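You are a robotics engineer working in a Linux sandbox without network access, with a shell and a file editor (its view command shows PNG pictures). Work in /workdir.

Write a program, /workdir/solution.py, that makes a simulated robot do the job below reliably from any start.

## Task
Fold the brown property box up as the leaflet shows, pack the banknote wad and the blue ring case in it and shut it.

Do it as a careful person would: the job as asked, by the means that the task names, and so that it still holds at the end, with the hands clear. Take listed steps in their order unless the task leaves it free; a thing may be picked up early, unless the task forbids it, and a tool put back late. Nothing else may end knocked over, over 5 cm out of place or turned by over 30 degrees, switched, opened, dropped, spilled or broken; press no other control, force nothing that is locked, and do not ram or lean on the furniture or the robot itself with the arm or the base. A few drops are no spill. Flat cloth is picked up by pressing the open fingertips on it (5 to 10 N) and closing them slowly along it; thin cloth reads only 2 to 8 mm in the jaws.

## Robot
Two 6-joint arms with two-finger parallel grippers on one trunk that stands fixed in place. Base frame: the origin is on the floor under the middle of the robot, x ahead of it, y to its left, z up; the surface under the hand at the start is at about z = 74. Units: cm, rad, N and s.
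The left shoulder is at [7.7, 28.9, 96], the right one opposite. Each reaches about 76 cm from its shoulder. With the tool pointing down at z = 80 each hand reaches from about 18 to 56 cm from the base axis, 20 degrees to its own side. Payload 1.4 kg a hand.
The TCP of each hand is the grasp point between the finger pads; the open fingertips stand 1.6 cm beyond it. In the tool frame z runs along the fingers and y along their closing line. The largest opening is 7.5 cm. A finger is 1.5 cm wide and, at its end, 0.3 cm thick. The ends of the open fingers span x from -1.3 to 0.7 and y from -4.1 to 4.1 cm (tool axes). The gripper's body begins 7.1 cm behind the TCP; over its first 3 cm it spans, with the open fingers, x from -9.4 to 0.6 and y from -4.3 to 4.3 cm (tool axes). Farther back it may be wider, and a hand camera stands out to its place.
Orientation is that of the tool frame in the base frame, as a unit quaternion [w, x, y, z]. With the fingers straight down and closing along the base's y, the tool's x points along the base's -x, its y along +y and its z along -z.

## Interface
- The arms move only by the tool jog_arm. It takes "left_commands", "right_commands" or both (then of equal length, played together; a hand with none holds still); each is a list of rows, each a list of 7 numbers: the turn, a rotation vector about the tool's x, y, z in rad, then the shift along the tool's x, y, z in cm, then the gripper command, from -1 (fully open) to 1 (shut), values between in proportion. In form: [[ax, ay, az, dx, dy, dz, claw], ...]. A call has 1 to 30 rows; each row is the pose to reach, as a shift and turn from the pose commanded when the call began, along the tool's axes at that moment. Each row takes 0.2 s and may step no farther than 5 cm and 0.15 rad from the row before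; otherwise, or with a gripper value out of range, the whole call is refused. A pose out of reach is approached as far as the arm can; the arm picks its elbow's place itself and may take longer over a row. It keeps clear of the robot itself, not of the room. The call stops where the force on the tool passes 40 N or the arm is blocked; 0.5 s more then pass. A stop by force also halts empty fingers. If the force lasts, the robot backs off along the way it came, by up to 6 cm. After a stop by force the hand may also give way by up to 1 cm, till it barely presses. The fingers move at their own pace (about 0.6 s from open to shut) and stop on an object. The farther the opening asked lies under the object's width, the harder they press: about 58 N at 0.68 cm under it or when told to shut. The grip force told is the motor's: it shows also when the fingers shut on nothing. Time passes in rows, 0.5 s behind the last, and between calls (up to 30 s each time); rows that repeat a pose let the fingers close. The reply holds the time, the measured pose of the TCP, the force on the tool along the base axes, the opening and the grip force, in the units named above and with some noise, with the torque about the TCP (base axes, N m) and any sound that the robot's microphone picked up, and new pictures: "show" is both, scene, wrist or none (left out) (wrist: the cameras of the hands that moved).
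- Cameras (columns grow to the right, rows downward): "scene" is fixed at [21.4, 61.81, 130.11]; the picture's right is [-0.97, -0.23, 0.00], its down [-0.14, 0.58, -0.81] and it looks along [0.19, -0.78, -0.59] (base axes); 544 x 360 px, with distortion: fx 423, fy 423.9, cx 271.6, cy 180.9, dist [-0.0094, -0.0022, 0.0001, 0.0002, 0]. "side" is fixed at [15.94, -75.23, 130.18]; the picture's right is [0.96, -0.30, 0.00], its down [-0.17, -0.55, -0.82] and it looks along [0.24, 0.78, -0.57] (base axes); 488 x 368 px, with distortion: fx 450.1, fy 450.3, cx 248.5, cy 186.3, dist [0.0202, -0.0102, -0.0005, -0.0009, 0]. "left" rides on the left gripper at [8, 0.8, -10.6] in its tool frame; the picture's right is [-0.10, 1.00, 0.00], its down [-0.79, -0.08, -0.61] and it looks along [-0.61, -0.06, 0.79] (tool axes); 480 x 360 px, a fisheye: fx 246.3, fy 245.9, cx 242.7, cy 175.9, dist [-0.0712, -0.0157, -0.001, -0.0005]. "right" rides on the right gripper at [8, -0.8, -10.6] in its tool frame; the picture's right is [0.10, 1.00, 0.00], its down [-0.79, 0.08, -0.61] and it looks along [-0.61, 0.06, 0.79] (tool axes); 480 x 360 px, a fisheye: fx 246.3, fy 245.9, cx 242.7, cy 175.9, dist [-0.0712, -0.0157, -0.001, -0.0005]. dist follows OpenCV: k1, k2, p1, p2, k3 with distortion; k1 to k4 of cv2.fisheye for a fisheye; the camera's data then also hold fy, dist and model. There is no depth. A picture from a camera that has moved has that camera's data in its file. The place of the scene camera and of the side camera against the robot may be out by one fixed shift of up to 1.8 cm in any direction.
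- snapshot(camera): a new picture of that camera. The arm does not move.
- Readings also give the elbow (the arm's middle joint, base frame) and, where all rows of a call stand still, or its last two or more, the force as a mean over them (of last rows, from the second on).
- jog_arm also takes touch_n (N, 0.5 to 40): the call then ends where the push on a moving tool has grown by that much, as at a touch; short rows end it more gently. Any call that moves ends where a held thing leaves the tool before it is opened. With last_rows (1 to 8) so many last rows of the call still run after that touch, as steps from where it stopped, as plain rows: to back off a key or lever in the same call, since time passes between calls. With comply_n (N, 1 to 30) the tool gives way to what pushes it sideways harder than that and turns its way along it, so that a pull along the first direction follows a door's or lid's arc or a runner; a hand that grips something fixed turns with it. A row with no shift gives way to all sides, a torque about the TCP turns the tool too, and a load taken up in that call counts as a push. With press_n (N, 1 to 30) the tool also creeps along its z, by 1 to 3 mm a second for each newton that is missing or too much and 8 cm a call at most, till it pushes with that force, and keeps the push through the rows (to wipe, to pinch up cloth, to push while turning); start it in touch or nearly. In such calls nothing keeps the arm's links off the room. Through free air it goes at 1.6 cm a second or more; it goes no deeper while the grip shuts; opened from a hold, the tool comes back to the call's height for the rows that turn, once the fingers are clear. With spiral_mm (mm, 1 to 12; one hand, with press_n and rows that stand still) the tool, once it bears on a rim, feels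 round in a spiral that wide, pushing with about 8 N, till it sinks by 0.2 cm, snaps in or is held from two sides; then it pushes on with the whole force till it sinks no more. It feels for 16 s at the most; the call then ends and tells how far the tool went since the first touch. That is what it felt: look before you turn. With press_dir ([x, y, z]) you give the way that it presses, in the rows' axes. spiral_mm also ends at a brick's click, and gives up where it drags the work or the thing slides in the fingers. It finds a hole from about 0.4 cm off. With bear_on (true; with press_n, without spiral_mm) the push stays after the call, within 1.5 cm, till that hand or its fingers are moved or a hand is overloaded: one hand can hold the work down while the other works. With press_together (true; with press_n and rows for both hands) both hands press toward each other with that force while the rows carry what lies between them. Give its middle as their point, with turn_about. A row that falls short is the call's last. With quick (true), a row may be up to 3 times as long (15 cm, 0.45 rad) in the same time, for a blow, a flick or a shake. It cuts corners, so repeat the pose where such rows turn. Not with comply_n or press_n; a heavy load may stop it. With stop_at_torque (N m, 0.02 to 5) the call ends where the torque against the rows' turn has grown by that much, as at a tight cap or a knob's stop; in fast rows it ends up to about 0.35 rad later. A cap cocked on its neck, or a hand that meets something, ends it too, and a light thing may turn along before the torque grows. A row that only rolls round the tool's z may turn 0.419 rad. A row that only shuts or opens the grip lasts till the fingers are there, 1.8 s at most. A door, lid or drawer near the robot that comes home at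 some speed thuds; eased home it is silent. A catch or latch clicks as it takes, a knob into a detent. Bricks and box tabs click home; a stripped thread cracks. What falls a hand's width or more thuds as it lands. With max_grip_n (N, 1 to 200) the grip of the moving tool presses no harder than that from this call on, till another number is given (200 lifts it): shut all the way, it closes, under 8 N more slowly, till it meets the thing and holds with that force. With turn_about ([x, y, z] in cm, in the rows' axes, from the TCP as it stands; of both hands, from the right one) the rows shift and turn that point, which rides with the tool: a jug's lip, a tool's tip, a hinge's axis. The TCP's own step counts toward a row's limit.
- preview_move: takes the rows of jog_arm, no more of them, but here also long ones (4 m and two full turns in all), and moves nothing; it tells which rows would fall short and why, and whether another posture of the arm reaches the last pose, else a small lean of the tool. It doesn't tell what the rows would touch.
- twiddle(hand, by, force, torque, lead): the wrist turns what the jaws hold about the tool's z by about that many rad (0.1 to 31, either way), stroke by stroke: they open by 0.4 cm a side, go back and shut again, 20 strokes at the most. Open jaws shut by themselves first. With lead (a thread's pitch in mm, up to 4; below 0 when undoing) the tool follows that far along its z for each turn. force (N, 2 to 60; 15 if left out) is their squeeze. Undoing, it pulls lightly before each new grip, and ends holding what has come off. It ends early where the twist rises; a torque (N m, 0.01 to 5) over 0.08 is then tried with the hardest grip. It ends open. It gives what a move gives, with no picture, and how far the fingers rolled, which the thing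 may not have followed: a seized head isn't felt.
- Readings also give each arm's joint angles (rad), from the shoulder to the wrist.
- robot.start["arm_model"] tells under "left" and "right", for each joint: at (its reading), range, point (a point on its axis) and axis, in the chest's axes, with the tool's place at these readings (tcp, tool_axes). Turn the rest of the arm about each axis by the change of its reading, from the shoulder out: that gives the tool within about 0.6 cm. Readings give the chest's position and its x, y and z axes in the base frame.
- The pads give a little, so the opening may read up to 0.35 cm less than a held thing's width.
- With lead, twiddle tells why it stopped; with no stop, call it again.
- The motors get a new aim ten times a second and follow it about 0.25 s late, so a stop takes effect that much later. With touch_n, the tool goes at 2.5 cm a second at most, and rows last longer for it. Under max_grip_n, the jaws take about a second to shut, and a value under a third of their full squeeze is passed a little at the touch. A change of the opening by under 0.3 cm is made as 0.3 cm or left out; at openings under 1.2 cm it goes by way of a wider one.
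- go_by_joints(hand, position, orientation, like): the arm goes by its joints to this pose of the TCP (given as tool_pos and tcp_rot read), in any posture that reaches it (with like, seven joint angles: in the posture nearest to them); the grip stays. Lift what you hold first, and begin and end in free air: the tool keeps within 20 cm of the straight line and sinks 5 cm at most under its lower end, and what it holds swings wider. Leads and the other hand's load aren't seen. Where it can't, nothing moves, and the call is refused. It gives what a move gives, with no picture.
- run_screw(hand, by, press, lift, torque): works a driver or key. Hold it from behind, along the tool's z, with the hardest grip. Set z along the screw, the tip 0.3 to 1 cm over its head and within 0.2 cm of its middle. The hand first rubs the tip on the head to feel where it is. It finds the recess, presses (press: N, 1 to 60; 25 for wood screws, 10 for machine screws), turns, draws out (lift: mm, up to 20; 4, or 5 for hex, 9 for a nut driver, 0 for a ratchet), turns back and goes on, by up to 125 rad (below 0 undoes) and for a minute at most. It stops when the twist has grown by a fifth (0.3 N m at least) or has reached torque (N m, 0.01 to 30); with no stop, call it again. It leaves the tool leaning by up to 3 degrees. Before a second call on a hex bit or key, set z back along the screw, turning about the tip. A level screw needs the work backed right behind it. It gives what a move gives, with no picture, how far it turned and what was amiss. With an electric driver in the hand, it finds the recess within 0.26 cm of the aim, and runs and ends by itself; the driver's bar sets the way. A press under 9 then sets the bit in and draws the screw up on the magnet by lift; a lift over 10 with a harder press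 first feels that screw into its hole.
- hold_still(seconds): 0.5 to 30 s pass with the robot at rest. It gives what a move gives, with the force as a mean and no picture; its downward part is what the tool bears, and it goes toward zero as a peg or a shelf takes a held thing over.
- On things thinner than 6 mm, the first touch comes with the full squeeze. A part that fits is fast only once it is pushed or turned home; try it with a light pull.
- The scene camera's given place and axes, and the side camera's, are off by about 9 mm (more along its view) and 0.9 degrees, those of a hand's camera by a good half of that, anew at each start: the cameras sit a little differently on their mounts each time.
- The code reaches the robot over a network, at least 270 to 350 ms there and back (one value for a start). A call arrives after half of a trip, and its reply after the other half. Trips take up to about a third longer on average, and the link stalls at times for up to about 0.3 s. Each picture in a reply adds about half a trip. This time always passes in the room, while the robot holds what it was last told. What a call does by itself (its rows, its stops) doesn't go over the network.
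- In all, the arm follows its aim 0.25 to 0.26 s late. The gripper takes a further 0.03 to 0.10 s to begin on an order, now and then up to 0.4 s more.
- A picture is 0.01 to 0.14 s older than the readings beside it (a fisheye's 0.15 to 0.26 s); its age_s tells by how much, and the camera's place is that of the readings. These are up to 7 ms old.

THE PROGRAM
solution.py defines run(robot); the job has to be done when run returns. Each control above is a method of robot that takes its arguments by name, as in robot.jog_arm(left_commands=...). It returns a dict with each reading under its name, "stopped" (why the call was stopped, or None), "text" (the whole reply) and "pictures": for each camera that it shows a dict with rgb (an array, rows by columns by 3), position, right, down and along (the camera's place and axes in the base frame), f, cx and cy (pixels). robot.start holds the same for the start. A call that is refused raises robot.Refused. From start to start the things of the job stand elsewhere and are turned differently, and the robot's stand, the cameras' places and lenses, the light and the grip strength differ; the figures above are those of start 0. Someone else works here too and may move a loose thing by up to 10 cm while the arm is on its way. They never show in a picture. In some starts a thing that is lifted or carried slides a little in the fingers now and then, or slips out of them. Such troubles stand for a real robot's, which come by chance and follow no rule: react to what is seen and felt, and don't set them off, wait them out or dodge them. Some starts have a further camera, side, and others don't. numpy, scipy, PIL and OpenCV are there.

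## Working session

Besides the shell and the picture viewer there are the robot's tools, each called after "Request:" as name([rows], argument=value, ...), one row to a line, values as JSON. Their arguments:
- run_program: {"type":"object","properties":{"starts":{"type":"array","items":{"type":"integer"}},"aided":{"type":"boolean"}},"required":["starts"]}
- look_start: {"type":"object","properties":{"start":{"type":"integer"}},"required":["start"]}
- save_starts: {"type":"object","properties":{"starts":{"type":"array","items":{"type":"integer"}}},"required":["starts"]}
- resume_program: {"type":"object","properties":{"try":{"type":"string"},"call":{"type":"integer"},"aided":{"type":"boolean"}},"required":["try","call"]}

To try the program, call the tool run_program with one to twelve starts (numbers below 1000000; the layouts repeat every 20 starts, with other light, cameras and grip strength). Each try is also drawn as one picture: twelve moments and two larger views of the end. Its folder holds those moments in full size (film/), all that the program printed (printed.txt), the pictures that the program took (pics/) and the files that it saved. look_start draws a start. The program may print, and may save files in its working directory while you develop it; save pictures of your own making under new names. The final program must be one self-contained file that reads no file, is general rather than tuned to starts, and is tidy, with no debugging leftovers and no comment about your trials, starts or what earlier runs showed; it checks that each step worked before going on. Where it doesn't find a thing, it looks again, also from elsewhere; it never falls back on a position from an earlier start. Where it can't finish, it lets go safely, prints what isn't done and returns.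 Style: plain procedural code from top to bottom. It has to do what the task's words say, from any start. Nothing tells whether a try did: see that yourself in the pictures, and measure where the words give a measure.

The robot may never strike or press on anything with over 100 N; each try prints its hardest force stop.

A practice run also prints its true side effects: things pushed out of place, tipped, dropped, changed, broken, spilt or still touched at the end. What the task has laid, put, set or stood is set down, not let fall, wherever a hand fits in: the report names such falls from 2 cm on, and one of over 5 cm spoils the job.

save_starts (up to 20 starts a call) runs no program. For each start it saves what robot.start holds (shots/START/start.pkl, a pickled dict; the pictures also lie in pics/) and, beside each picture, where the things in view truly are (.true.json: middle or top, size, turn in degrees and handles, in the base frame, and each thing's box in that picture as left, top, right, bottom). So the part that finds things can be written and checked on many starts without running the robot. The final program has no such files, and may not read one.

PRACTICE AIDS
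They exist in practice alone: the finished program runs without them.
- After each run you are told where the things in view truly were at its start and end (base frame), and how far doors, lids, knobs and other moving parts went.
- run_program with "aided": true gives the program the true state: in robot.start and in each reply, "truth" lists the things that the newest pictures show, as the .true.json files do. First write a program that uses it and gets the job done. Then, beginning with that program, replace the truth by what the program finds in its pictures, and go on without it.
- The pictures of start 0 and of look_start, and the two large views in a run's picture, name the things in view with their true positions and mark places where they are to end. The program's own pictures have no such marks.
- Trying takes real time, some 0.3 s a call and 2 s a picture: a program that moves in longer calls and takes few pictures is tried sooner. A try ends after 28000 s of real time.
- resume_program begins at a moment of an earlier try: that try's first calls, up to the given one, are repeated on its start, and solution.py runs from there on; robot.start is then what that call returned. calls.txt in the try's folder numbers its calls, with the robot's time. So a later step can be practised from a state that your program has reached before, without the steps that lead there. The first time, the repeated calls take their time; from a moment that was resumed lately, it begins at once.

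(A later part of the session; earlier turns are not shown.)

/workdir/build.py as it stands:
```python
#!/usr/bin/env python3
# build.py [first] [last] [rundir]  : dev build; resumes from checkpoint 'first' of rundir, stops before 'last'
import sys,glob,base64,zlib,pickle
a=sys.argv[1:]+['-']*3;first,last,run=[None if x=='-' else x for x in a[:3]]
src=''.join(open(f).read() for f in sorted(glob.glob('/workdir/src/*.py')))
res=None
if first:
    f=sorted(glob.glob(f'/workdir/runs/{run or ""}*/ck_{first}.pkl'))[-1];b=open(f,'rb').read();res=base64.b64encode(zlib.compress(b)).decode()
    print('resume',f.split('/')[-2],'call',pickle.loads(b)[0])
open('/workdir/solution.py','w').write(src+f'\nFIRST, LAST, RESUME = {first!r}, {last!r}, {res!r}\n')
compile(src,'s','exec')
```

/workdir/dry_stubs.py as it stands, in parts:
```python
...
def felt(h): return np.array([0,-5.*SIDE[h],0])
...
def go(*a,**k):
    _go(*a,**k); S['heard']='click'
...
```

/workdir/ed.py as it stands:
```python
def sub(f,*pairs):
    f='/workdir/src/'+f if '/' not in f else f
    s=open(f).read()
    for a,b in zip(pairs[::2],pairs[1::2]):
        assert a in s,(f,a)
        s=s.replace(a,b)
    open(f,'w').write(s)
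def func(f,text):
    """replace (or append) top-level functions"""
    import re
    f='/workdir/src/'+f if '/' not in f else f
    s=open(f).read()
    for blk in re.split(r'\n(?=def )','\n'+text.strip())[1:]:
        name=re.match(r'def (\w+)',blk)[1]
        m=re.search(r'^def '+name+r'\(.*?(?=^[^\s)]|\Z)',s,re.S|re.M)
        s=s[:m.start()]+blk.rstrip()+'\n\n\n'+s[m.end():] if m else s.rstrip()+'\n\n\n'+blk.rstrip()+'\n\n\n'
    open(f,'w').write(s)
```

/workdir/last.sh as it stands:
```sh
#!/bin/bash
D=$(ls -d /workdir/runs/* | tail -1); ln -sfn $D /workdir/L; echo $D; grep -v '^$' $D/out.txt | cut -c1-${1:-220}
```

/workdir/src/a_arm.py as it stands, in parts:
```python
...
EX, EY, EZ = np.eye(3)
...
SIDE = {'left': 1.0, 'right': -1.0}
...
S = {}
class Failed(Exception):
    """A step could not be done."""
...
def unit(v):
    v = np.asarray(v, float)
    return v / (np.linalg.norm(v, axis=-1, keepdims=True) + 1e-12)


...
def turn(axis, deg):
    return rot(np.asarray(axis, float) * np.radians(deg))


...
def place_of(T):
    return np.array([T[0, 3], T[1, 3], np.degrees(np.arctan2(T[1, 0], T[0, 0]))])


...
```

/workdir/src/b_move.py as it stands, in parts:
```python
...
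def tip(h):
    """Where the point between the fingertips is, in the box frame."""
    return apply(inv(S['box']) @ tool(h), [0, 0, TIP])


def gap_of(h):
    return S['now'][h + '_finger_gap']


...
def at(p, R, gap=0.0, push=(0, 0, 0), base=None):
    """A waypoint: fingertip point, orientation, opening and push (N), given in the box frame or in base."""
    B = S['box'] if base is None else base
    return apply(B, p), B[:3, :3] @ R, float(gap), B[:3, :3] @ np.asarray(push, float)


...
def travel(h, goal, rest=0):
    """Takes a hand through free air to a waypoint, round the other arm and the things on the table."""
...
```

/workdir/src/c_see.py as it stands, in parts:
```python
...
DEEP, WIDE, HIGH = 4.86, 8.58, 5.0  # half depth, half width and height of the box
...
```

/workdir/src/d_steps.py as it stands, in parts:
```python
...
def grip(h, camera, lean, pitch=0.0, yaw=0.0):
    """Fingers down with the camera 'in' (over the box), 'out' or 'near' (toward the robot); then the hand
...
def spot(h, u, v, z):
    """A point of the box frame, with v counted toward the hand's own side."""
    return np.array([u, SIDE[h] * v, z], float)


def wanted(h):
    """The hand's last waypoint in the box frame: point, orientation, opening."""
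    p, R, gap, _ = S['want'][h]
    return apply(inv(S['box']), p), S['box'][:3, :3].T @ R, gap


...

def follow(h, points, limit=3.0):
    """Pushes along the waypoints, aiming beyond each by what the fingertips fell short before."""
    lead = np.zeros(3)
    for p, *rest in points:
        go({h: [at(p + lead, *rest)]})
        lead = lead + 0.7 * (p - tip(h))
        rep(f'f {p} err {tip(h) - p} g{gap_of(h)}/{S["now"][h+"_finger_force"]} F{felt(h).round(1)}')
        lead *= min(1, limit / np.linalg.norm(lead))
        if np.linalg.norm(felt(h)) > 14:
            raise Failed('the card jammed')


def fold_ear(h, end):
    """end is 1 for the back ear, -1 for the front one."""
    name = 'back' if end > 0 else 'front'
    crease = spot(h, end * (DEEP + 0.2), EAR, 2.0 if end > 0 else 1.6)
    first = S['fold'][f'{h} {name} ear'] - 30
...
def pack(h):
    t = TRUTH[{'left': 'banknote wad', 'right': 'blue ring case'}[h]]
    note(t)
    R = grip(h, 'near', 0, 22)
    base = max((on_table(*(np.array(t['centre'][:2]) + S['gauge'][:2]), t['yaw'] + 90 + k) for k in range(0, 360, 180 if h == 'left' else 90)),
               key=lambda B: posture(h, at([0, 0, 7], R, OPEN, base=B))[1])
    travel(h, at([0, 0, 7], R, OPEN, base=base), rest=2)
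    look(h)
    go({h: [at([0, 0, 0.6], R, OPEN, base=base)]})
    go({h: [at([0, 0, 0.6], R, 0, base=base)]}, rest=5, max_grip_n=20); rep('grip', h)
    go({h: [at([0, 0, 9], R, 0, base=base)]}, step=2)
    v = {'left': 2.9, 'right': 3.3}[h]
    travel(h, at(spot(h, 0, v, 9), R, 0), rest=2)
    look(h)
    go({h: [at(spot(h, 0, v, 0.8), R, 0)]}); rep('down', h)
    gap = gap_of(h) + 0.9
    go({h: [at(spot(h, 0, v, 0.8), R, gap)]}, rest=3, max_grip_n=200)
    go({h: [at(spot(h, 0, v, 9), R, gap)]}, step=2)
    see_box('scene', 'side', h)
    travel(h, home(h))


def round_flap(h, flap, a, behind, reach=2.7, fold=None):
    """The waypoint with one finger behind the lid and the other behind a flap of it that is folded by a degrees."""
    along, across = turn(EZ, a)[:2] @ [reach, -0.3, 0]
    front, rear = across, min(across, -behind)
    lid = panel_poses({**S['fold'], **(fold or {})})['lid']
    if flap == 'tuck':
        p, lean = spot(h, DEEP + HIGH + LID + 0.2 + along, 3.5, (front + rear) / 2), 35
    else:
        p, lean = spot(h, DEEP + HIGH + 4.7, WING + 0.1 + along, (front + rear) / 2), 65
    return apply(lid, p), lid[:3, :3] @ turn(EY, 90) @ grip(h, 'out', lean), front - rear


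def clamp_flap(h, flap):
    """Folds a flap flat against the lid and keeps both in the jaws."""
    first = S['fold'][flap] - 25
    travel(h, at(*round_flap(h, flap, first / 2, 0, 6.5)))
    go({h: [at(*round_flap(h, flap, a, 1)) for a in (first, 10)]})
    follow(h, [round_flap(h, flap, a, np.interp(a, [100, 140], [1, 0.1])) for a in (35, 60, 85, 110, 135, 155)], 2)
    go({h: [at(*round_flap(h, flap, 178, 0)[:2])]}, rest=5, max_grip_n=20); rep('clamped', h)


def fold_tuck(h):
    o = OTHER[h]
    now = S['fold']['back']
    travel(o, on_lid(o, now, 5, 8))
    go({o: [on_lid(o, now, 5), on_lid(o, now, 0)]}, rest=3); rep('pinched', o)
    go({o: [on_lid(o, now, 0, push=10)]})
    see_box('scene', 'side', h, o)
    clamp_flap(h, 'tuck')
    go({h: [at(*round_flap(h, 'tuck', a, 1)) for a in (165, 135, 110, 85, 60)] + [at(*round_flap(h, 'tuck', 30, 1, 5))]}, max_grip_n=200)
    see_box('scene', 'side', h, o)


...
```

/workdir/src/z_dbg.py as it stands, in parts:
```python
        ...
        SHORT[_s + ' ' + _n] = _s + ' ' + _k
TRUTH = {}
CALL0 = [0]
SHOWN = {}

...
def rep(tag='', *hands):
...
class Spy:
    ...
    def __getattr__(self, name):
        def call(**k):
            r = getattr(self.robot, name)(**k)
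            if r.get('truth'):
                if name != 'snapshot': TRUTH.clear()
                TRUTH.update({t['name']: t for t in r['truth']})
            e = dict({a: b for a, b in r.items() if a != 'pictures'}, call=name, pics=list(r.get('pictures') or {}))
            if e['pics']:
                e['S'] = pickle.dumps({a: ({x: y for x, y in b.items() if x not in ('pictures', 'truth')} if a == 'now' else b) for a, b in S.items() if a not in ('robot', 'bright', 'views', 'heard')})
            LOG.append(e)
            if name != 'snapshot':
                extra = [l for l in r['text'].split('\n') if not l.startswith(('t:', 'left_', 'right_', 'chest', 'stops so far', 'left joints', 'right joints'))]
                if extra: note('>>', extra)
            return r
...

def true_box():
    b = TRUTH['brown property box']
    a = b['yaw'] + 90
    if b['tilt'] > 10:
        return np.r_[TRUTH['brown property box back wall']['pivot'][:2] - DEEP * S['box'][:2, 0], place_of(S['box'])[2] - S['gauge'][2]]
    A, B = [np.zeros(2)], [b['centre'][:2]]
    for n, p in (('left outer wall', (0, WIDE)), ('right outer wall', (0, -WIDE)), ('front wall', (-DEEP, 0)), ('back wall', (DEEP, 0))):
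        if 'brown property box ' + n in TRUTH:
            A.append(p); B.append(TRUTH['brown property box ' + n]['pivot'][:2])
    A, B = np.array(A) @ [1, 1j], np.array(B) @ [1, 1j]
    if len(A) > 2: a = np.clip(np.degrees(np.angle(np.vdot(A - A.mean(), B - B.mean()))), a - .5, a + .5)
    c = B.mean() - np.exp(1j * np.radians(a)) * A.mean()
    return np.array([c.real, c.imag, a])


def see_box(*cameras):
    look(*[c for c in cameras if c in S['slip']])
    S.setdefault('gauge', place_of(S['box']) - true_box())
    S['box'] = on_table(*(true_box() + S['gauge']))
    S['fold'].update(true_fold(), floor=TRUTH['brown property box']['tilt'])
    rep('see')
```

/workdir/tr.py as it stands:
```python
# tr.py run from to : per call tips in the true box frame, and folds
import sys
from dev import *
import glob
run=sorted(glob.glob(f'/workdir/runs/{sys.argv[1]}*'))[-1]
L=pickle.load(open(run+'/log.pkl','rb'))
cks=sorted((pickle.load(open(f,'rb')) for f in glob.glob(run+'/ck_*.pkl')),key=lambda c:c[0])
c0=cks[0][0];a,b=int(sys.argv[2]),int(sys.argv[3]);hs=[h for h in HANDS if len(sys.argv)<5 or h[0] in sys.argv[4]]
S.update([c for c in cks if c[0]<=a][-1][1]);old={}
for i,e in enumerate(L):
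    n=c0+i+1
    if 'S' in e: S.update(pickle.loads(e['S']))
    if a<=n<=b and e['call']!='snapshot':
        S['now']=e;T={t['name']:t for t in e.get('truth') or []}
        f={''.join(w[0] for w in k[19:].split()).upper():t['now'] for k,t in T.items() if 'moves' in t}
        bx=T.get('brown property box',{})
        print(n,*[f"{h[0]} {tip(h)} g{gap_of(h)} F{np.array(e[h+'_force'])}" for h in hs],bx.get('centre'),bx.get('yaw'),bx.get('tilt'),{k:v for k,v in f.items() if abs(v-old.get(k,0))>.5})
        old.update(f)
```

```bash
cd /workdir && ./last.sh 230 | tail -72
```

```text
/workdir/runs/052_start13
[290] == before pack
[290] {'name': 'banknote wad', 'centre': [44.9, 27.8, 74.9], 'size': [5.2, 6.6, 1.8], 'yaw': 92.0, 'tilt': 0, 'foot_top_z': [74.0, 75.8]}
[294] grip box [37.1, 0.7, 74.1] y0 t0 back=89.2 front=88.9 LI=96.9 LO=89.5 LT=82.2 lid=-1.2 RBE=89.4 RFE=89.4 RI=97.4 RO=89.5 RT=81.7 RW=-1 | l tip [ 7.63 27.24  0.7 ] err [-0.08  0.12  0.1 ] gap 5.15
[298] down box [37.6, -3.7, 74.1] y-7 t0 LI=85 LO=90.5 LT=95.4 | l tip [0.17 2.79 4.97] err [ 0.17 -0.11  4.17] gap 5.2
[303] see box [37.8, -3.7, 74.1] y-7 t0 LO=89.5 LT=94.1
[304] after pack 
[304] == before pack2
[304] {'name': 'blue ring case', 'centre': [43.9, -28.7, 75.2], 'size': [4.6, 4.6, 2.4], 'yaw': 85.0, 'tilt': 0, 'foot_top_z': [74.0, 76.4]}
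[308] grip  | r tip [  9.21 -24.23   0.47] err [-0.08 -0.23 -0.13] gap 4.55
[312] down box [38.6, -0.8, 74.1] y2 t0 RI=83.6 RO=90.5 RT=95.8 RW=0.3 | r tip [ 0.27 -3.41  5.01] err [ 0.27 -0.11  4.21] gap 4.63
[317] see box [38.6, -0.9, 74.1] y2 t0 RO=89.5
[318] after pack2 box [38.7, -0.9, 74.1] y2 t0 
[318] == before tuck
[320] pinched lid=-0.3 | r tip [ 5.   -7.04  9.05] err [ 0.05 -0.04  0.05] gap 0.13
[328] f [ 5.02  3.5  17.13] err [ 1.09 -0.02  0.31] g2.29/0.0 F[-1.  -0.7 -0.9] box [38.5, -1.0, 74.1] y3 t0 RW=1.4 tuck=8.2
[329] f [ 4.56  3.5  16.36] err [ 1.14 -0.15  1.04] g3.15/0.1 F[-1.5 -1.5 -3.1] box [38.3, -1.1, 74.1] y4 t0 RW=2.8 tuck=14.1
[330] f [ 4.31  3.5  15.29] err [ 1.38 -0.41  1.29] g3.69/0.0 F[-2.4 -1.6 -4.3] box [38.3, -1.1, 74.1] y5 t0 tuck=20.7
[331] f [ 4.19  3.5  14.12] err [ 1.61 -0.56  1.52] g3.38/0.0 F[-1.9 -1.9 -5.3] tuck=23.7
[332] f [ 4.15  3.5  13.06] err [ 1.51 -0.62  1.36] g2.34/0.2 F[-1.3 -2.  -5.3] tuck=25.8
[333] f [ 4.44  3.5  12.43] err [ 1.1  -0.27  0.66] g1.51/0.0 F[-1.7 -1.3 -4. ] box [38.3, -1.2, 74.1] y5 t0 back=90.1 tuck=29
[334] clamped box [38.3, -1.1, 74.1] y5 t0 tuck=14.8 | l tip [ 5.5   3.67 12.2 ] err [0.61 0.17 0.15] gap 0.0
[339] see tuck=13.4
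[339] after tuck 
[339] == before wings
[342] f [ 4.78 10.28  9.78] err [0.79 0.22 0.19] g2.29/0.0 F[-0.7 -1.3 -0.6] box [38.3, -1.0, 74.1] y4 t0 LW=20.5 tuck=11.4
[343] f [4.34 9.51 9.78] err [0.33 0.12 0.03] g3.15/0.0 F[-0.6 -1.8 -0.8] box [38.3, -1.1, 74.1] y4 t0 LW=53.6
[344] f [4.1  8.43 9.78] err [-0.56  0.   -0.39] g3.69/0.1 F[-0.3 -0.7  0. ] LW=84.4
[345] f [4.   7.26 9.78] err [-0.34 -0.03 -0.09] g3.41/0.0 F[ 0.2 -1.2 -0.3] box [38.3, -1.0, 74.1] y4 t0 LW=105
[346] f [3.98 6.2  9.78] err [-0.    0.25 -0.22] g2.31/0.6 F[-0.1 -1.8  0.1] LW=127
[347] f [4.28 5.58 9.78] err [ 0.19  0.24 -0.04] g1.51/0.3 F[-0.4 -2.2  0.2] LW=150
[348] clamped LW=172 | l tip [4.77 5.44 9.63] err [ 0.03  0.23 -0.15] gap 0.47
[354] see box [38.3, -1.1, 74.1] y5 t0 RW=1.2
[357] f [  4.78 -10.28   9.78] err [ 0.82 -0.23  0.06] g2.29/0.1 F[-0.   1.4 -1.1] RW=18
[358] f [ 4.34 -9.51  9.78] err [ 0.34 -0.43  0.02] g3.17/0.2 F[-0.3  2.6 -1.7] box [38.3, -1.1, 74.1] y4 t0 RW=47
[359] f [ 4.1  -8.43  9.78] err [-0.56 -0.03 -0.37] g3.74/0.1 F[ 0.1  1.8 -0.4] RW=83.6
[360] f [ 4.   -7.26  9.78] err [-0.65  0.01 -0.28] g3.46/0.3 F[ 1.   1.9 -0.2] box [38.3, -1.1, 74.1] y5 t0 RW=104
[361] f [ 3.98 -6.2   9.78] err [-0.14  0.02 -0.13] g2.31/0.2 F[0.4 1.4 0.1] RW=131
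[362] f [ 4.28 -5.58  9.78] err [ 0.   -0.16  0.1 ] g1.56/0.2 F[1.  2.3 0.2] RW=150
[363] clamped RW=172 | r tip [ 4.77 -5.58  9.8 ] err [ 0.03 -0.37  0.03] gap 0.44
[364] lid 10 lid=8.8 | l tip [3.89 5.5  9.53] err [-0.03  0.29 -0.16] gap 0.44 | r tip [ 4.02 -5.51  9.78] err [ 0.09 -0.3   0.1 ] gap 0.44
[365] lid 25 lid=23.9 | l tip [2.8  5.42 9.15] err [ 0.03  0.21 -0.13] gap 0.44 | r tip [ 2.84 -5.56  9.32] err [ 0.08 -0.35  0.04] gap 0.44
[366] lid 38 box [38.4, -1.1, 74.1] y5 t0 lid=37.4 | l tip [1.87 5.46 8.49] err [ 0.    0.25 -0.21] gap 0.42 | r tip [ 1.93 -5.6   8.65] err [ 0.06 -0.38 -0.05] gap 0.44
[367] lid 46 lid=47 | l tip [1.4  5.41 7.96] err [ 0.    0.2  -0.29] gap 0.42 | r tip [ 1.47 -5.59  8.15] err [ 0.08 -0.38 -0.1 ] gap 0.44
[371] after wings 
[371] == before shut
true_box:1335 < see_box:1351 < shut_lid:1211 < <lambda>:1232 KeyError('brown property box')
[376] cpu 2.8
```

```bash
cd /workdir && python3 tr.py 052 295 299 l | cut -c1-150;python3 tr.py 052 309 312 r | cut -c1-150; cat > /tmp/e.py <<'EOF'
from ed import *
func('d_steps.py','''
def follow(h, points, limit=3.0):
    """Pushes along the waypoints, aiming beyond each by what the fingertips fell short before."""
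    lead = np.zeros(3)
    for p, *rest in points:
        for _ in range(4):
            go({h: [at(p + lead, *rest)]})
            short = p - tip(h)
            rep(f'f {p} err {tip(h) - p} g{gap_of(h)}/{S["now"][h+"_finger_force"]} F{felt(h).round(1)}')
            lead = lead + 0.7 * short
            lead *= min(1, limit / np.linalg.norm(lead))
            if np.linalg.norm(felt(h)) > 14:
                raise Failed('the card jammed')
            if np.linalg.norm(short) < 0.6 or short @ lead < 0:
                break
''')
sub('d_steps.py',"(35, 60, 85, 110, 135, 155)], 2)","(30, 55, 85, 110, 135, 155)])",
"    travel(h, at(spot(h, 0, v, 9), R, 0), rest=2)\n","    travel(h, at(spot(h, -1, 19, 8), R, 0))\n    go({h: [at(spot(h, -1, v, 7), R, 0), at(spot(h, 0, v, 7), R, 0)]}, step=2, rest=2)\n")
sub('z_dbg.py',"                if name != 'snapshot': TRUTH.clear()\n","                if name != 'snapshot': OLD.update(TRUTH); TRUTH.clear()\n","TRUTH = {}\n","TRUTH = {}\nOLD = {}\n",
"floor=TRUTH['brown property box']['tilt']","floor=TRUTH.get('brown property box', {'tilt': 0})['tilt']")
func('z_dbg.py','''
def true_box():
    b = TRUTH.get('brown property box')
    if b and b['tilt'] > 10:
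        return np.r_[TRUTH['brown property box back wall']['pivot'][:2] - DEEP * S['box'][:2, 0], place_of(S['box'])[2] - S['gauge'][2]]
    A, B = ([np.zeros(2)], [b['centre'][:2]]) if b else ([], [])
    for n, p in (('left outer wall', (0, WIDE)), ('right outer wall', (0, -WIDE)), ('front wall', (-DEEP, 0)), ('back wall', (DEEP, 0))):
        if 'brown property box ' + n in TRUTH:
            A.append(p); B.append(TRUTH['brown property box ' + n]['pivot'][:2])
    A, B = np.array(A) @ [1, 1j], np.array(B) @ [1, 1j]
    a = np.degrees(np.angle(np.vdot(A - A.mean(), B - B.mean())))
    if b: a = np.clip(a, b['yaw'] + 89.5, b['yaw'] + 90.5) if len(A) > 2 else b['yaw'] + 90
    c = B.mean() - np.exp(1j * np.radians(a)) * A.mean()
    return np.array([c.real, c.imag, a])
''')
EOF
python3 /tmp/e.py; ./build.py pack end 051 && ./dry.py | grep -E "pack|<lambda"
```

```text
295 l [ 7.48 27.24  8.95] g5.15 F[ 0.3  0.1 -2.5] [37.1, 0.7, 74.1] -90.0 0 {'LWT': 82.2, 'LOW': 89.5, 'LIW': 96.9, 'RLW': -1.0, 'RWT': 81.7, 'L': -1.
296 l [-0.07  2.73  8.83] g5.15 F[-4.2  5.9 -1.1] [36.7, -3.9, 74.3] -95.0 3 {'FW': 89.2}
298 l [0.17 2.79 4.97] g5.2 F[-8.6  5.9 26.8] [37.6, -3.7, 74.1] -97.0 0 {'LWT': 95.4, 'LIW': 85.0, 'LOW': 90.5}
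299 l [-0.32  3.08  0.57] g6.16 F[ 0.  -1.8  1.9] [37.8, -3.7, 74.1] -97.0 0 {'LOW': 89.5, 'LWT': 94.1, 'RBE': 89.4}
309 r [  9.28 -24.31   9.  ] g4.55 F[-1.  -0.5 -2.2] [37.8, -3.7, 74.1] -97.0 0 {'RLW': -1.0, 'RWT': 81.7, 'ROW': 89.5, 'RIW': 97.4, 'L': -1.1, 'BW': 
310 r [ 0.13 -3.23  9.31] g4.55 F[-3.3 -3.1  1.1] [38.1, -0.5, 74.1] -91.0 0 {'RLW': 0.3, 'L': -2.5}
312 r [ 0.27 -3.41  5.01] g4.63 F[-8.4 -1.9 28.5] [38.6, -0.8, 74.1] -88.0 0 {'RWT': 95.8, 'RIW': 83.6, 'ROW': 90.5, 'L': -1.5}
resume 051_start13 call 290
('l', 'pack:1149') room*10,arm,slab,table,hand,box [ 7.55 16.4   5.43  6.78 16.17  0.  ]
('l', 'pack:1151') room*10,arm,slab,table,hand,box [11.   16.72  4.77  0.58 16.61  0.  ]
('l', 'pack:1153') room*10,arm,slab,table,hand,box [11.   16.81  5.03  0.58 16.71  0.4 ]
('l', 'pack:1154') room*10,arm,slab,table,hand,box [10.1  16.73  5.03  2.22 16.72  0.  ]
('r', 'pack:1149') room*10,arm,slab,table,hand,box [ 8.54 18.09  6.66  6.78 16.93  0.  ]
('r', 'pack:1151') room*10,arm,slab,table,hand,box [ 9.97 18.57  5.86  0.58 17.16  0.  ]
('r', 'pack:1153') room*10,arm,slab,table,hand,box [11.7  18.76  6.15  0.58 17.23  0.  ]
('r', 'pack:1154') room*10,arm,slab,table,hand,box [ 8.98 18.56  6.17  2.22 17.23  0.  ]
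```

Request:
resume_program(try="051_start13", call=290, aided=true)

```text
start 13: the program ran to its end; ended at 778 s after 131 calls; force stops 0; side effects: property box flap is still touched; picture: runs/053_start13/film.png
truly, at the start (base frame, cm): brown property box middle [31.1, -2.1, 74.1], turned -105.0 degrees; banknote wad middle [44.8, 27.8, 74.9], turned 92.0 degrees; brown property box inside top [31.5, -2.2, 74.2], turned -105.0 degrees; blue ring case middle [43.9, -28.7, 75.2], turned 85.0 degrees; brown property box right back ear middle [35.4, -14.0, 74.1], turned to 0.0 degrees (shut 90.0, open 0.0); brown property box right lid wing middle [42.9, -15.1, 74.1], turned to 0.0 degrees (shut 90.0, open 0.0); brown property box right inner wall middle [26.9, -18.0, 74.1], turned to -0.0 degrees (shut 90.0, open 0.0); brown property box right wall top middle [27.6, -15.5, 74.1], turned to -0.0 degrees (shut 90.0, open 0.0); brown property box right outer wall middle [28.3, -12.8, 74.1], turned to -0.0 degrees (shut 90.0, open 0.0); brown property box left front ear middle [26.8, 9.8, 74.1], turned to -0.0 degrees (shut 90.0, open 0.0); brown property box left outer wall middle [33.9, 8.7, 74.1], turned to -0.0 degrees (shut 90.0, open 0.0); brown property box left wall top middle [34.6, 11.3, 74.1], turned to -0.0 degrees (shut 90.0, open 0.0); brown property box back wall middle [38.2, -3.9, 74.1], turned to -0.0 degrees (shut 90.0, open 0.0); brown property box lid middle [45.2, -5.8, 74.1], turned to -0.0 degrees (shut 90.0, open 0.0); brown property box front wall middle [24.0, -0.2, 74.1], turned to 0.0 degrees (shut 90.0, open 0.0); brown property box left inner wall middle [35.3, 13.9, 74.1], turned to -0.0 degrees (shut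 90.0, open 0.0)
truly, at the end (base frame, cm): brown property box middle [40.0, -0.1, 74.1], turned -79.0 degrees; banknote wad middle [39.0, 2.7, 75.1], turned 99.0 degrees; brown property box tuck flap middle [33.6, -1.3, 82.0], turned to 16.0 degrees (shut 90.0, open 0.0); brown property box right wall top middle [41.5, -8.3, 79.1], turned to 81.8 degrees (shut 90.0, open 0.0); brown property box left lid wing middle [38.2, 7.1, 78.9], turned to 103.3 degrees (shut 90.0, open 0.0); brown property box lid middle [40.2, 0.0, 80.5], turned to 71.7 degrees (shut 90.0, open 0.0); brown property box left wall top middle [38.4, 8.2, 79.1], turned to 82.3 degrees (shut 90.0, open 0.0); brown property box right lid wing middle [40.9, -7.3, 78.9], turned to 103.3 degrees (shut 90.0, open 0.0); brown property box front wall middle [35.2, -1.0, 76.6], turned to 90.7 degrees (shut 90.0, open 0.0); brown property box right outer wall middle [41.6, -8.5, 76.6], turned to 89.5 degrees (shut 90.0, open 0.0); brown property box left outer wall middle [38.4, 8.4, 76.6], turned to 89.5 degrees (shut 90.0, open 0.0); brown property box back wall middle [44.7, 0.8, 76.6], turned to 91.0 degrees (shut 90.0, open 0.0); property box leaflet middle [70.4, -9.9, 87.3], turned -85.0 degrees
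truly, parts that move: brown property box right back ear turns from 90 (shut) to 0 (open) degrees: 0 at the start, 0 to 0 on the way, 0 at the end; brown property box right lid wing turns from 90 (shut) to 0 (open) degrees: 0 at the start, -1 to 172 on the way, 103.3 at the end; brown property box right inner wall turns from 90 (shut) to 0 (open) degrees: -0 at the start, -0 to 97.4 on the way, 97.4 at the end; brown property box right wall top turns from 90 (shut) to 0 (open) degrees: -0 at the start, -0 to 81.8 on the way, 81.8 at the end; brown property box right outer wall turns from 90 (shut) to 0 (open) degrees: -0 at the start, -0 to 89.5 on the way, 89.5 at the end; brown property box left front ear turns from 90 (shut) to 0 (open) degrees: -0 at the start, -0 to -0 on the way, -0 at the end; brown property box left outer wall turns from 90 (shut) to 0 (open) degrees: -0 at the start, -0 to 89.5 on the way, 89.5 at the end; brown property box left wall top turns from 90 (shut) to 0 (open) degrees: -0 at the start, -0 to 82.3 on the way, 82.3 at the end
```

```bash
cd /workdir && ./last.sh 200 | grep -v 'f .*[LR]W=' | tail -62
```

```text
/workdir/runs/053_start13
[290] == before pack
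[290] {'name': 'banknote wad', 'centre': [44.9, 27.8, 74.9], 'size': [5.2, 6.6, 1.8], 'yaw': 92.0, 'tilt': 0, 'foot_top_z': [74.0, 75.8]}
[294] grip box [37.1, 0.7, 74.1] y0 t0 back=89.2 front=89.1 LI=96.9 LO=89.5 LT=82.2 lid=-1.2 RI=97.4 RO=89.5 RT=81.7 RW=-1 | l tip [ 7.68 27.27  0.68] err [-0.04  0.15  0.08] gap 5.15
[299] down box [38.2, 0.7, 74.1] y-1 t0  | l tip [-0.02  2.75  0.92] err [-0.02 -0.15  0.12] gap 5.15
[305] after pack 
[305] == before pack2
[305] {'name': 'blue ring case', 'centre': [43.9, -28.7, 75.2], 'size': [4.6, 4.6, 2.4], 'yaw': 85.0, 'tilt': 0, 'foot_top_z': [74.0, 76.4]}
[309] grip  | r tip [  6.27 -29.46   0.53] err [ 0.   -0.18 -0.07] gap 4.55
[314] down box [39.0, 0.5, 74.2] y3 t1 lid=-3.1 | r tip [-0.16 -3.4   0.79] err [-0.16 -0.1  -0.01] gap 4.55
[319] see box [39.3, 0.5, 74.1] y5 t0 lid=-1.5
[320] after pack2 
[320] == before tuck
[322] pinched box [39.3, 0.5, 74.1] y4 t0 lid=-0.6 RW=-0.1 | r tip [ 5.05 -7.13  9.11] err [ 0.07 -0.13  0.11] gap 0.13
[327] see box [39.3, 0.6, 74.1] y4 t0 
[331] f [ 5.23  3.5  17.23] err [ 0.55 -0.01  0.07] g2.08/0.1 F[-1.5 -0.3 -0.3] box [39.0, 0.4, 74.1] y6 t0 tuck=11
[333] f [ 4.74  3.5  16.55] err [ 0.79 -0.06  0.77] g3.04/0.0 F[-2.2 -1.6 -2.9] box [38.9, 0.2, 74.1] y8 t0 tuck=15.9
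[334] f [ 4.74  3.5  16.55] err [ 0.61 -0.17  0.61] g3.04/0.0 F[-2.6 -1.8 -3.4] box [38.8, 0.2, 74.1] y8 t0 tuck=17
[336] f [ 4.4   3.5  15.29] err [ 1.22 -0.47  0.82] g3.59/0.2 F[-3.1 -1.6 -4.4] tuck=23.4
[337] f [ 4.4   3.5  15.29] err [ 1.1  -0.57  0.84] g3.59/0.0 F[-3.3 -0.6 -3.3] 
[338] f [ 4.4   3.5  15.29] err [ 1.   -0.52  0.87] g3.59/0.1 F[-3.3 -0.  -3.3] 
[339] f [ 4.4   3.5  15.29] err [ 1.   -0.5   0.77] g3.59/0.0 F[-3.3  0.4 -3.2] 
[340] f [ 4.27  3.5  14.12] err [ 1.36 -0.56  1.49] g3.59/0.0 F[-2.1 -1.3 -5.9] tuck=24.9
[341] f [ 4.27  3.5  14.12] err [ 1.44 -0.54  1.24] g3.59/0.1 F[-2.4 -1.  -5.5] 
[342] f [ 4.27  3.5  14.12] err [ 1.44 -0.54  1.24] g3.59/0.1 F[-2.4 -1.  -5.5] 
[343] f [ 4.27  3.5  14.12] err [ 1.49 -0.56  1.25] g3.59/0.0 F[-2.2 -1.2 -6. ] 
[344] f [ 4.22  3.5  13.07] err [ 1.34 -0.42  1.03] g2.34/0.0 F[-1.7 -1.8 -6.2] tuck=27.4
[345] f [ 4.22  3.5  13.07] err [ 1.34 -0.35  1.02] g2.34/0.0 F[-1.7 -2.1 -6.6] 
[346] f [ 4.22  3.5  13.07] err [ 1.39 -0.27  1.02] g2.34/0.1 F[-1.7 -2.5 -7.1] box [38.8, 0.2, 74.1] y9 t0 
[347] f [ 4.22  3.5  13.07] err [ 1.4  -0.36  1.08] g2.34/0.1 F[-1.4 -3.  -7.7] 
[348] f [ 4.51  3.5  12.44] err [ 0.89 -0.39  0.76] g1.51/0.1 F[-1.9 -1.6 -5.3] tuck=30.1
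[349] f [ 4.51  3.5  12.44] err [ 0.95 -0.35  0.61] g1.51/0.2 F[-2.  -1.3 -4.8] 
[350] f [ 4.51  3.5  12.44] err [ 0.9  -0.3   0.57] g1.51/0.1 F[-2.3 -0.9 -4.7] tuck=31
[351] f [ 4.51  3.5  12.44] err [ 0.86 -0.37  0.65] g1.51/0.1 F[-2.3 -0.9 -4.7] 
[352] clamped box [38.8, 0.2, 74.1] y8 t0 tuck=17.1 | l tip [ 5.35  3.65 12.01] err [ 0.39  0.15 -0.05] gap 0.0
[357] see box [38.9, 0.4, 74.1] y7 t0 RW=3 tuck=16.3
[357] after tuck 
[357] == before wings
[367] clamped box [38.9, 0.4, 74.1] y8 t0 LW=172 | l tip [4.66 5.52 9.56] err [-0.14  0.31 -0.22] gap 0.42
[373] see box [38.9, 0.3, 74.1] y8 t0 LBE=89.4 RW=1
[383] clamped RW=172 | r tip [ 4.78 -5.49  9.73] err [-0.06 -0.28 -0.04] gap 0.47
[384] lid 10 lid=8.7 | l tip [3.87 5.66 9.55] err [-0.05  0.45 -0.13] gap 0.42 | r tip [ 3.98 -5.47  9.75] err [ 0.05 -0.25  0.07] gap 0.47
[385] lid 25 box [38.9, 0.2, 74.1] y8 t0 lid=23.5 | l tip [2.69 5.55 9.05] err [-0.08  0.34 -0.23] gap 0.42 | r tip [ 2.8  -5.52  9.32] err [ 0.04 -0.31  0.04] gap 0.47
[386] lid 38 box [39.0, 0.2, 74.1] y8 t0 lid=37.3 | l tip [1.9  5.52 8.47] err [ 0.03  0.3  -0.23] gap 0.39 | r tip [ 1.92 -5.58  8.64] err [ 0.05 -0.36 -0.06] gap 0.44
[387] lid 46 lid=46 | l tip [1.37 5.5  8.03] err [-0.02  0.29 -0.22] gap 0.39 | r tip [ 1.48 -5.6   8.19] err [ 0.09 -0.39 -0.06] gap 0.44
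[391] after wings 
[391] == before shut
[398] corner | l tip [-1.47  2.88 11.77] err [-0.04 -0.12  1.8 ] gap 2.83
[403] see box [39.5, 0.3, 74.1] y7 t0 LW=103 lid=50.4 RW=103 tuck=16.2
[404] f [-1.79  3.    9.28] err [-0.12 -0.27  0.2 ] g2.81/0.6 F[ 1.3 -0.8 -2. ] box [39.8, 0.3, 74.1] y6 t0 lid=65.4
[405] f [-2.19  3.    8.56] err [ 0.06 -0.26  0.31] g2.81/0.3 F[ 1.7 -0.9 -2.3] box [39.9, 0.3, 74.1] y5 t0 lid=70.6
[406] f [-2.52  3.    7.81] err [ 0.06 -0.14  0.  ] g2.81/0.1 F[ 1.4 -0.6 -1.8] lid=77.9
[407] f [-2.76  3.    7.02] err [ 0.1  -0.05 -0.05] g2.81/0.0 F[ 0.8 -0.1 -0.7] box [40.0, 0.4, 74.1] y5 t0 lid=83.4
[412] shut 70 0 | l tip [-3.74  2.74  6.86] err [ 0.24 -0.26  0.23] gap 5.2
[413] shut 80 2 | l tip [-3.93  2.67  6.38] err [ 0.42 -0.33  0.91] gap 5.17
[414] shut 90 4 | l tip [-3.89  2.63  6.27] err [ 0.61 -0.37  2.02] gap 5.17
[415] shut 90 12 | l tip [-3.93  2.53  5.98] err [ 0.56 -0.47  1.72] gap 5.15
[416] shut 90 20 | l tip [-4.17  2.41  5.9 ] err [ 0.33 -0.59  1.65] gap 5.12
[421] see box [40.0, -0.1, 74.1] y11 t0 front=90.7 lid=71.7
[421] after shut 
[421] == before end
[421] cpu 3.28
```

```bash
cd /workdir
cat > /tmp/e.py <<'EOF'
from ed import *
sub('d_steps.py',"grip(h, 'near', 0, 22)","grip(h, 'near', 0, 33)",
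"""def round_flap(h, flap, a, behind, reach=2.7, fold=None):""","""def round_flap(h, flap, a, behind, beyond=0, push=0, fold=None):""",
"[reach, -0.3, 0]","[beyond + (3.6 if flap == 'tuck' else 2.9), -0.3, 0]",
"""(front + rear) / 2), 35
""","""(front + rear) / 2), 35
        way = turn(-EY, a) @ EZ
""",
"""(front + rear) / 2), 65
""","""(front + rear) / 2), 65
        way = turn(SIDE[h] * EX, a) @ EZ
""",
"grip(h, 'out', lean), front - rear","grip(h, 'out', lean), front - rear, push * lid[:3, :3] @ way",
"first / 2, 0, 6.5)","first / 2, 0, 3.5)","'tuck', 30, 1, 5)","'tuck', 30, 1, 2)",
"""np.interp(a, [100, 140], [1, 0.1])) for a in (30, 55, 85, 110, 135, 155)])""",
"""np.interp(a, [100, 140], [1, 0.1]), push=stiff * np.interp(a, [20, 90], [1, 0.5]))
               for a in (25, 45, 65, 88, 110, 135, 155)])""",
"    first = S['fold'][flap] - 25\n","    first, stiff = S['fold'][flap] - 25, 4.5 if flap == 'tuck' else 2\n",
"in (first, 10)]})","in (first, 5)]})")
EOF
python3 /tmp/e.py; ./build.py pack end 051 && ./dry.py | grep -E "pack|<lambda"
```

```text
resume 051_start13 call 290
```

Request:
resume_program(try="051_start13", call=290, aided=true)

```text
start 13: the program ran to its end; ended at 778 s after 131 calls; force stops 0; side effects: property box flap is still touched; picture: runs/054_start13/film.png
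truly, at the start (base frame, cm): brown property box middle [31.1, -2.1, 74.1], turned -105.0 degrees; banknote wad middle [44.8, 27.8, 74.9], turned 92.0 degrees; brown property box inside top [31.5, -2.2, 74.2], turned -105.0 degrees; blue ring case middle [43.9, -28.7, 75.2], turned 85.0 degrees; brown property box right back ear middle [35.4, -14.0, 74.1], turned to 0.0 degrees (shut 90.0, open 0.0); brown property box right lid wing middle [42.9, -15.1, 74.1], turned to 0.0 degrees (shut 90.0, open 0.0); brown property box right inner wall middle [26.9, -18.0, 74.1], turned to -0.0 degrees (shut 90.0, open 0.0); brown property box right wall top middle [27.6, -15.5, 74.1], turned to -0.0 degrees (shut 90.0, open 0.0); brown property box right outer wall middle [28.3, -12.8, 74.1], turned to -0.0 degrees (shut 90.0, open 0.0); brown property box left front ear middle [26.8, 9.8, 74.1], turned to -0.0 degrees (shut 90.0, open 0.0); brown property box left outer wall middle [33.9, 8.7, 74.1], turned to -0.0 degrees (shut 90.0, open 0.0); brown property box left wall top middle [34.6, 11.3, 74.1], turned to -0.0 degrees (shut 90.0, open 0.0); brown property box back wall middle [38.2, -3.9, 74.1], turned to -0.0 degrees (shut 90.0, open 0.0); brown property box lid middle [45.2, -5.8, 74.1], turned to -0.0 degrees (shut 90.0, open 0.0); brown property box front wall middle [24.0, -0.2, 74.1], turned to 0.0 degrees (shut 90.0, open 0.0); brown property box left inner wall middle [35.3, 13.9, 74.1], turned to -0.0 degrees (shut 90.0, open 0.0)
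truly, at the end (base frame, cm): brown property box middle [37.8, 0.0, 74.1], turned -83.0 degrees; banknote wad middle [38.6, 3.2, 75.1], turned 92.0 degrees; brown property box tuck flap middle [31.4, -0.8, 81.9], turned to 12.9 degrees (shut 90.0, open 0.0); brown property box left lid wing middle [36.5, 7.2, 78.8], turned to 103.3 degrees (shut 90.0, open 0.0); brown property box right wall top middle [38.8, -8.3, 79.1], turned to 81.8 degrees (shut 90.0, open 0.0); brown property box lid middle [38.1, 0.0, 80.4], turned to 72.6 degrees (shut 90.0, open 0.0); brown property box left wall top middle [36.8, 8.3, 79.1], turned to 82.3 degrees (shut 90.0, open 0.0); brown property box right lid wing middle [38.3, -7.3, 78.8], turned to 103.3 degrees (shut 90.0, open 0.0); brown property box front wall middle [33.0, -0.6, 76.6], turned to 90.5 degrees (shut 90.0, open 0.0); brown property box right outer wall middle [38.9, -8.5, 76.6], turned to 89.5 degrees (shut 90.0, open 0.0); brown property box left inner wall middle [36.8, 8.0, 76.7], turned to 96.9 degrees (shut 90.0, open 0.0); brown property box left outer wall middle [36.8, 8.6, 76.6], turned to 89.5 degrees (shut 90.0, open 0.0); brown property box back wall middle [42.6, 0.6, 76.6], turned to 90.9 degrees (shut 90.0, open 0.0); property box leaflet middle [70.4, -9.9, 87.3], turned -85.0 degrees
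truly, parts that move: brown property box right back ear turns from 90 (shut) to 0 (open) degrees: 0 at the start, 0 to 0 on the way, 0 at the end; brown property box right lid wing turns from 90 (shut) to 0 (open) degrees: 0 at the start, -1 to 172 on the way, 103.3 at the end; brown property box right inner wall turns from 90 (shut) to 0 (open) degrees: -0 at the start, -0 to 97.4 on the way, 97.4 at the end; brown property box right wall top turns from 90 (shut) to 0 (open) degrees: -0 at the start, -0 to 81.8 on the way, 81.8 at the end; brown property box right outer wall turns from 90 (shut) to 0 (open) degrees: -0 at the start, -0 to 89.5 on the way, 89.5 at the end; brown property box left front ear turns from 90 (shut) to 0 (open) degrees: -0 at the start, -0 to -0 on the way, -0 at the end; brown property box left outer wall turns from 90 (shut) to 0 (open) degrees: -0 at the start, -0 to 89.5 on the way, 89.5 at the end; brown property box left wall top turns from 90 (shut) to 0 (open) degrees: -0 at the start, -0 to 82.3 on the way, 82.3 at the end
```

```bash
cd /workdir && ./last.sh 200 | grep -v 'f .*[LR]W=[0-9][0-9]' | tail -62
```

```text
[290] == before pack
[290] {'name': 'banknote wad', 'centre': [44.9, 27.8, 74.9], 'size': [5.2, 6.6, 1.8], 'yaw': 92.0, 'tilt': 0, 'foot_top_z': [74.0, 75.8]}
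[294] grip box [37.1, 0.7, 74.1] y0 t0 back=89.2 front=89.1 LI=96.9 LO=89.5 LT=82.2 lid=-1.2 RI=97.4 RO=89.5 RT=81.7 RW=-1 | l tip [ 7.47 27.21  0.52] err [-0.24  0.09 -0.08] gap 5.15
[299] down  | l tip [-0.05  2.89  0.78] err [-0.05 -0.01 -0.02] gap 5.15
[305] after pack 
[305] == before pack2
[305] {'name': 'blue ring case', 'centre': [43.9, -28.7, 75.2], 'size': [4.6, 4.6, 2.4], 'yaw': 85.0, 'tilt': 0, 'foot_top_z': [74.0, 76.4]}
[309] grip  | r tip [  6.82 -29.63   0.54] err [-0.04 -0.25 -0.06] gap 4.55
[314] down  | r tip [-0.09 -3.45  0.75] err [-0.09 -0.15 -0.05] gap 4.55
[320] after pack2 
[320] == before tuck
[322] pinched RW=0.3 | r tip [ 4.95 -7.14  8.88] err [-0.02 -0.14 -0.12] gap 0.13
[330] f [ 5.13  3.5  18.13] err [-0.62 -0.08 -0.13] g2.26/0.0 F[-3.2  0.3 -0.9] box [36.6, 0.4, 74.1] y4 t0 lid=0.2 RW=4.2 tuck=21.3
[331] f [ 5.13  3.5  18.13] err [-0.68 -0.04 -0.25] g2.26/0.1 F[-3.   1.1  0. ] box [36.5, 0.4, 74.1] y4 t0 
[332] f [ 5.13  3.5  18.13] err [-0.6  -0.04 -0.25] g2.26/0.1 F[-2.3  0.9 -0.4] 
[333] f [ 5.13  3.5  18.13] err [-0.4   0.02 -0.2 ] g2.26/0.0 F[-2.   0.9  0. ] tuck=18.6
[334] f [ 4.57  3.5  17.51] err [ 0.48 -0.04  0.3 ] g3.35/0.1 F[-1.   0.2 -2.6] tuck=22.3
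[335] f [ 4.15  3.5  16.56] err [ 1.32 -0.15  0.64] g4.11/0.0 F[-1.2  0.  -3.4] box [36.5, 0.3, 74.1] y4 t0 tuck=23.5
[336] f [ 3.9   3.5  15.19] err [ 2.33 -0.13  1.02] g4.68/0.1 F[-1.8 -0.6 -4.1] tuck=17.4
[337] f [ 3.9   3.5  15.19] err [ 2.05 -0.13  0.97] g4.68/0.0 F[-2.7 -1.7 -6.1] tuck=21.4
[338] f [ 3.9   3.5  15.19] err [ 1.71 -0.13  1.01] g4.65/0.1 F[-3.5 -2.2 -6.9] box [36.4, 0.3, 74.1] y5 t0 back=90.1 tuck=23.9
[339] f [ 3.9   3.5  15.19] err [ 1.74 -0.12  0.85] g4.65/0.0 F[-3.9 -1.9 -6.4] 
[340] f [ 3.81  3.5  13.82] err [ 2.02 -0.36  1.42] g4.32/0.1 F[-2.4 -2.8 -7.9] RW=5.1 tuck=26.6
[341] f [ 3.81  3.5  13.82] err [ 2.   -0.42  1.21] g4.32/0.1 F[-2.6 -2.2 -7.1] 
[342] f [ 3.81  3.5  13.82] err [ 1.97 -0.5   1.22] g4.32/0.0 F[-2.5 -1.9 -6.8] 
[343] f [ 3.81  3.5  13.82] err [ 1.96 -0.49  1.2 ] g4.32/0.0 F[-2.4 -1.8 -7.2] 
[344] f [ 3.86  3.5  12.43] err [ 1.86 -0.26  1.03] g2.99/0.1 F[-1.7 -1.8 -6. ] lid=-0.8 tuck=31.4
[345] f [ 3.86  3.5  12.43] err [ 1.86 -0.15  0.93] g2.99/0.0 F[-1.6 -2.3 -6.5] 
[346] f [ 3.86  3.5  12.43] err [ 1.88 -0.13  1.01] g2.99/0.0 F[-1.5 -2.8 -7.2] 
[347] f [ 3.86  3.5  12.43] err [ 1.97 -0.09  0.97] g2.99/0.0 F[-2.1 -2.5 -6.2] 
[348] f [ 4.27  3.5  11.62] err [ 1.4  -0.16  0.8 ] g1.85/0.1 F[-1.2 -2.1 -4.8] tuck=32.3
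[349] f [ 4.27  3.5  11.62] err [ 1.39 -0.18  0.8 ] g1.85/0.1 F[-1.3 -2.  -4.7] 
[350] f [ 4.27  3.5  11.62] err [ 1.41 -0.19  0.66] g1.85/0.0 F[-1.3 -1.8 -4.5] 
[351] f [ 4.27  3.5  11.62] err [ 1.43 -0.21  0.75] g1.85/0.0 F[-1.3 -1.9 -4.5] 
[352] clamped box [36.5, 0.4, 74.1] y4 t0 RW=4.2 tuck=17.7 | l tip [ 5.37  3.6  11.11] err [ 0.48  0.1  -0.04] gap 0.0
[357] see box [36.6, 0.6, 74.1] y3 t0 RW=2.9 tuck=16.1
[357] after tuck 
[357] == before wings
[367] clamped box [36.6, 0.6, 74.1] y3 t0 LW=172 RW=3 | l tip [4.69 5.36 9.57] err [-0.02  0.34 -0.2 ] gap 0.47
[373] see box [36.6, 0.5, 74.1] y3 t0 RW=1.2
[383] clamped RW=172 | r tip [ 4.75 -5.32  9.57] err [-0.01 -0.3  -0.2 ] gap 0.49
[384] lid 10 back=91.2 lid=8.6 | l tip [3.82 5.3  9.59] err [-0.1   0.29 -0.09] gap 0.44 | r tip [ 3.91 -5.3   9.57] err [-0.01 -0.29 -0.11] gap 0.49
[385] lid 25 box [36.6, 0.4, 74.1] y4 t0 lid=22.9 | l tip [2.66 5.26 9.11] err [-0.1   0.25 -0.17] gap 0.44 | r tip [ 2.85 -5.37  9.21] err [ 0.09 -0.36 -0.07] gap 0.49
[386] lid 38 lid=36.6 | l tip [1.73 5.21 8.55] err [-0.14  0.2  -0.15] gap 0.44 | r tip [ 1.92 -5.4   8.5 ] err [ 0.06 -0.38 -0.2 ] gap 0.47
[387] lid 46 box [36.6, 0.4, 74.1] y3 t0 lid=45.4 | l tip [1.29 5.25 8.01] err [-0.1   0.24 -0.24] gap 0.44 | r tip [ 1.48 -5.38  8.11] err [ 0.09 -0.36 -0.14] gap 0.47
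[391] after wings 
[391] == before shut
[398] corner | l tip [-1.39  2.97 11.86] err [ 0.04 -0.03  1.9 ] gap 2.91
[403] see box [37.2, 0.4, 74.1] y4 t0 LW=103 lid=51.4 RW=103
[404] f [-1.79  3.    9.28] err [-0.23 -0.21  0.13] g2.6/0.1 F[ 1.5 -0.7 -1.9] box [37.5, 0.4, 74.1] y3 t0 lid=65.5
[405] f [-2.19  3.    8.56] err [ 0.09 -0.16  0.14] g2.6/0.3 F[ 1.3 -0.3 -1.4] box [37.7, 0.4, 74.1] y2 t0 lid=71
[406] f [-2.52  3.    7.81] err [ 0.1  -0.17  0.09] g2.6/0.1 F[ 1.1 -0.2 -1. ] lid=77.2
[407] f [-2.76  3.    7.02] err [ 0.24 -0.07  0.01] g2.6/0.1 F[-0.8  0.7  1.4] box [37.9, 0.4, 74.1] y1 t0 lid=82.7
[412] shut 70 0 box [37.0, 0.7, 74.1] y6 t0 lid=85.9 | l tip [-3.53  2.83  6.87] err [ 0.46 -0.17  0.24] gap 5.15
[413] shut 80 2 front=90.2 lid=88.4 tuck=12.4 | l tip [-3.59  2.79  6.57] err [ 0.76 -0.21  1.1 ] gap 5.12
[414] shut 90 4 box [37.8, 0.0, 74.1] y7 t0 back=89.5 front=91.4 lid=89.8 tuck=7.7 | l tip [-3.    2.03  6.52] err [ 1.49 -0.97  2.27] gap 5.1
[415] shut 90 12  | l tip [-3.37  1.9   6.16] err [ 1.13 -1.1   1.91] gap 5.07
[416] shut 90 20  | l tip [-3.37  1.62  6.19] err [ 1.12 -1.38  1.93] gap 5.04
[421] see back=90.9 front=90.5 lid=72.6 tuck=12.9
[421] after shut 
[421] == before end
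[421] cpu 3.35
```

```bash
cd /workdir && cat > /tmp/e.py <<'EOF'
from ed import *
func('d_steps.py','''
def follow(h, points, limit=3.0):
    """Pushes along the waypoints, aiming beyond each by what the fingertips fell short before."""
    lead, before = np.zeros(3), wanted(h)[0]
    for p, *rest in points:
        for _ in range(5):
            go({h: [at(p + lead, *rest)]})
            short = p - tip(h)
            rep(f'f {p} err {tip(h) - p} g{gap_of(h)}/{S["now"][h+"_finger_force"]} F{felt(h).round(1)}')
            lead = lead + 0.7 * short
            lead *= min(1, limit / np.linalg.norm(lead))
            if np.linalg.norm(felt(h)) > 14:
                raise Failed('the card jammed')
            if short @ unit(p - before) < 0.45:
                break
        before = p
''')
sub('d_steps.py',"np.interp(a, [20, 90], [1, 0.5]))","np.interp(a, [45, 110], [1, 0.5]))","(25, 45, 65, 88, 110, 135, 155)])","(30, 45, 60, 75, 90, 112, 135, 155)], 4)")
EOF
python3 /tmp/e.py; ./build.py tuck end 054
```

```text
resume 054_start13 call 320
```

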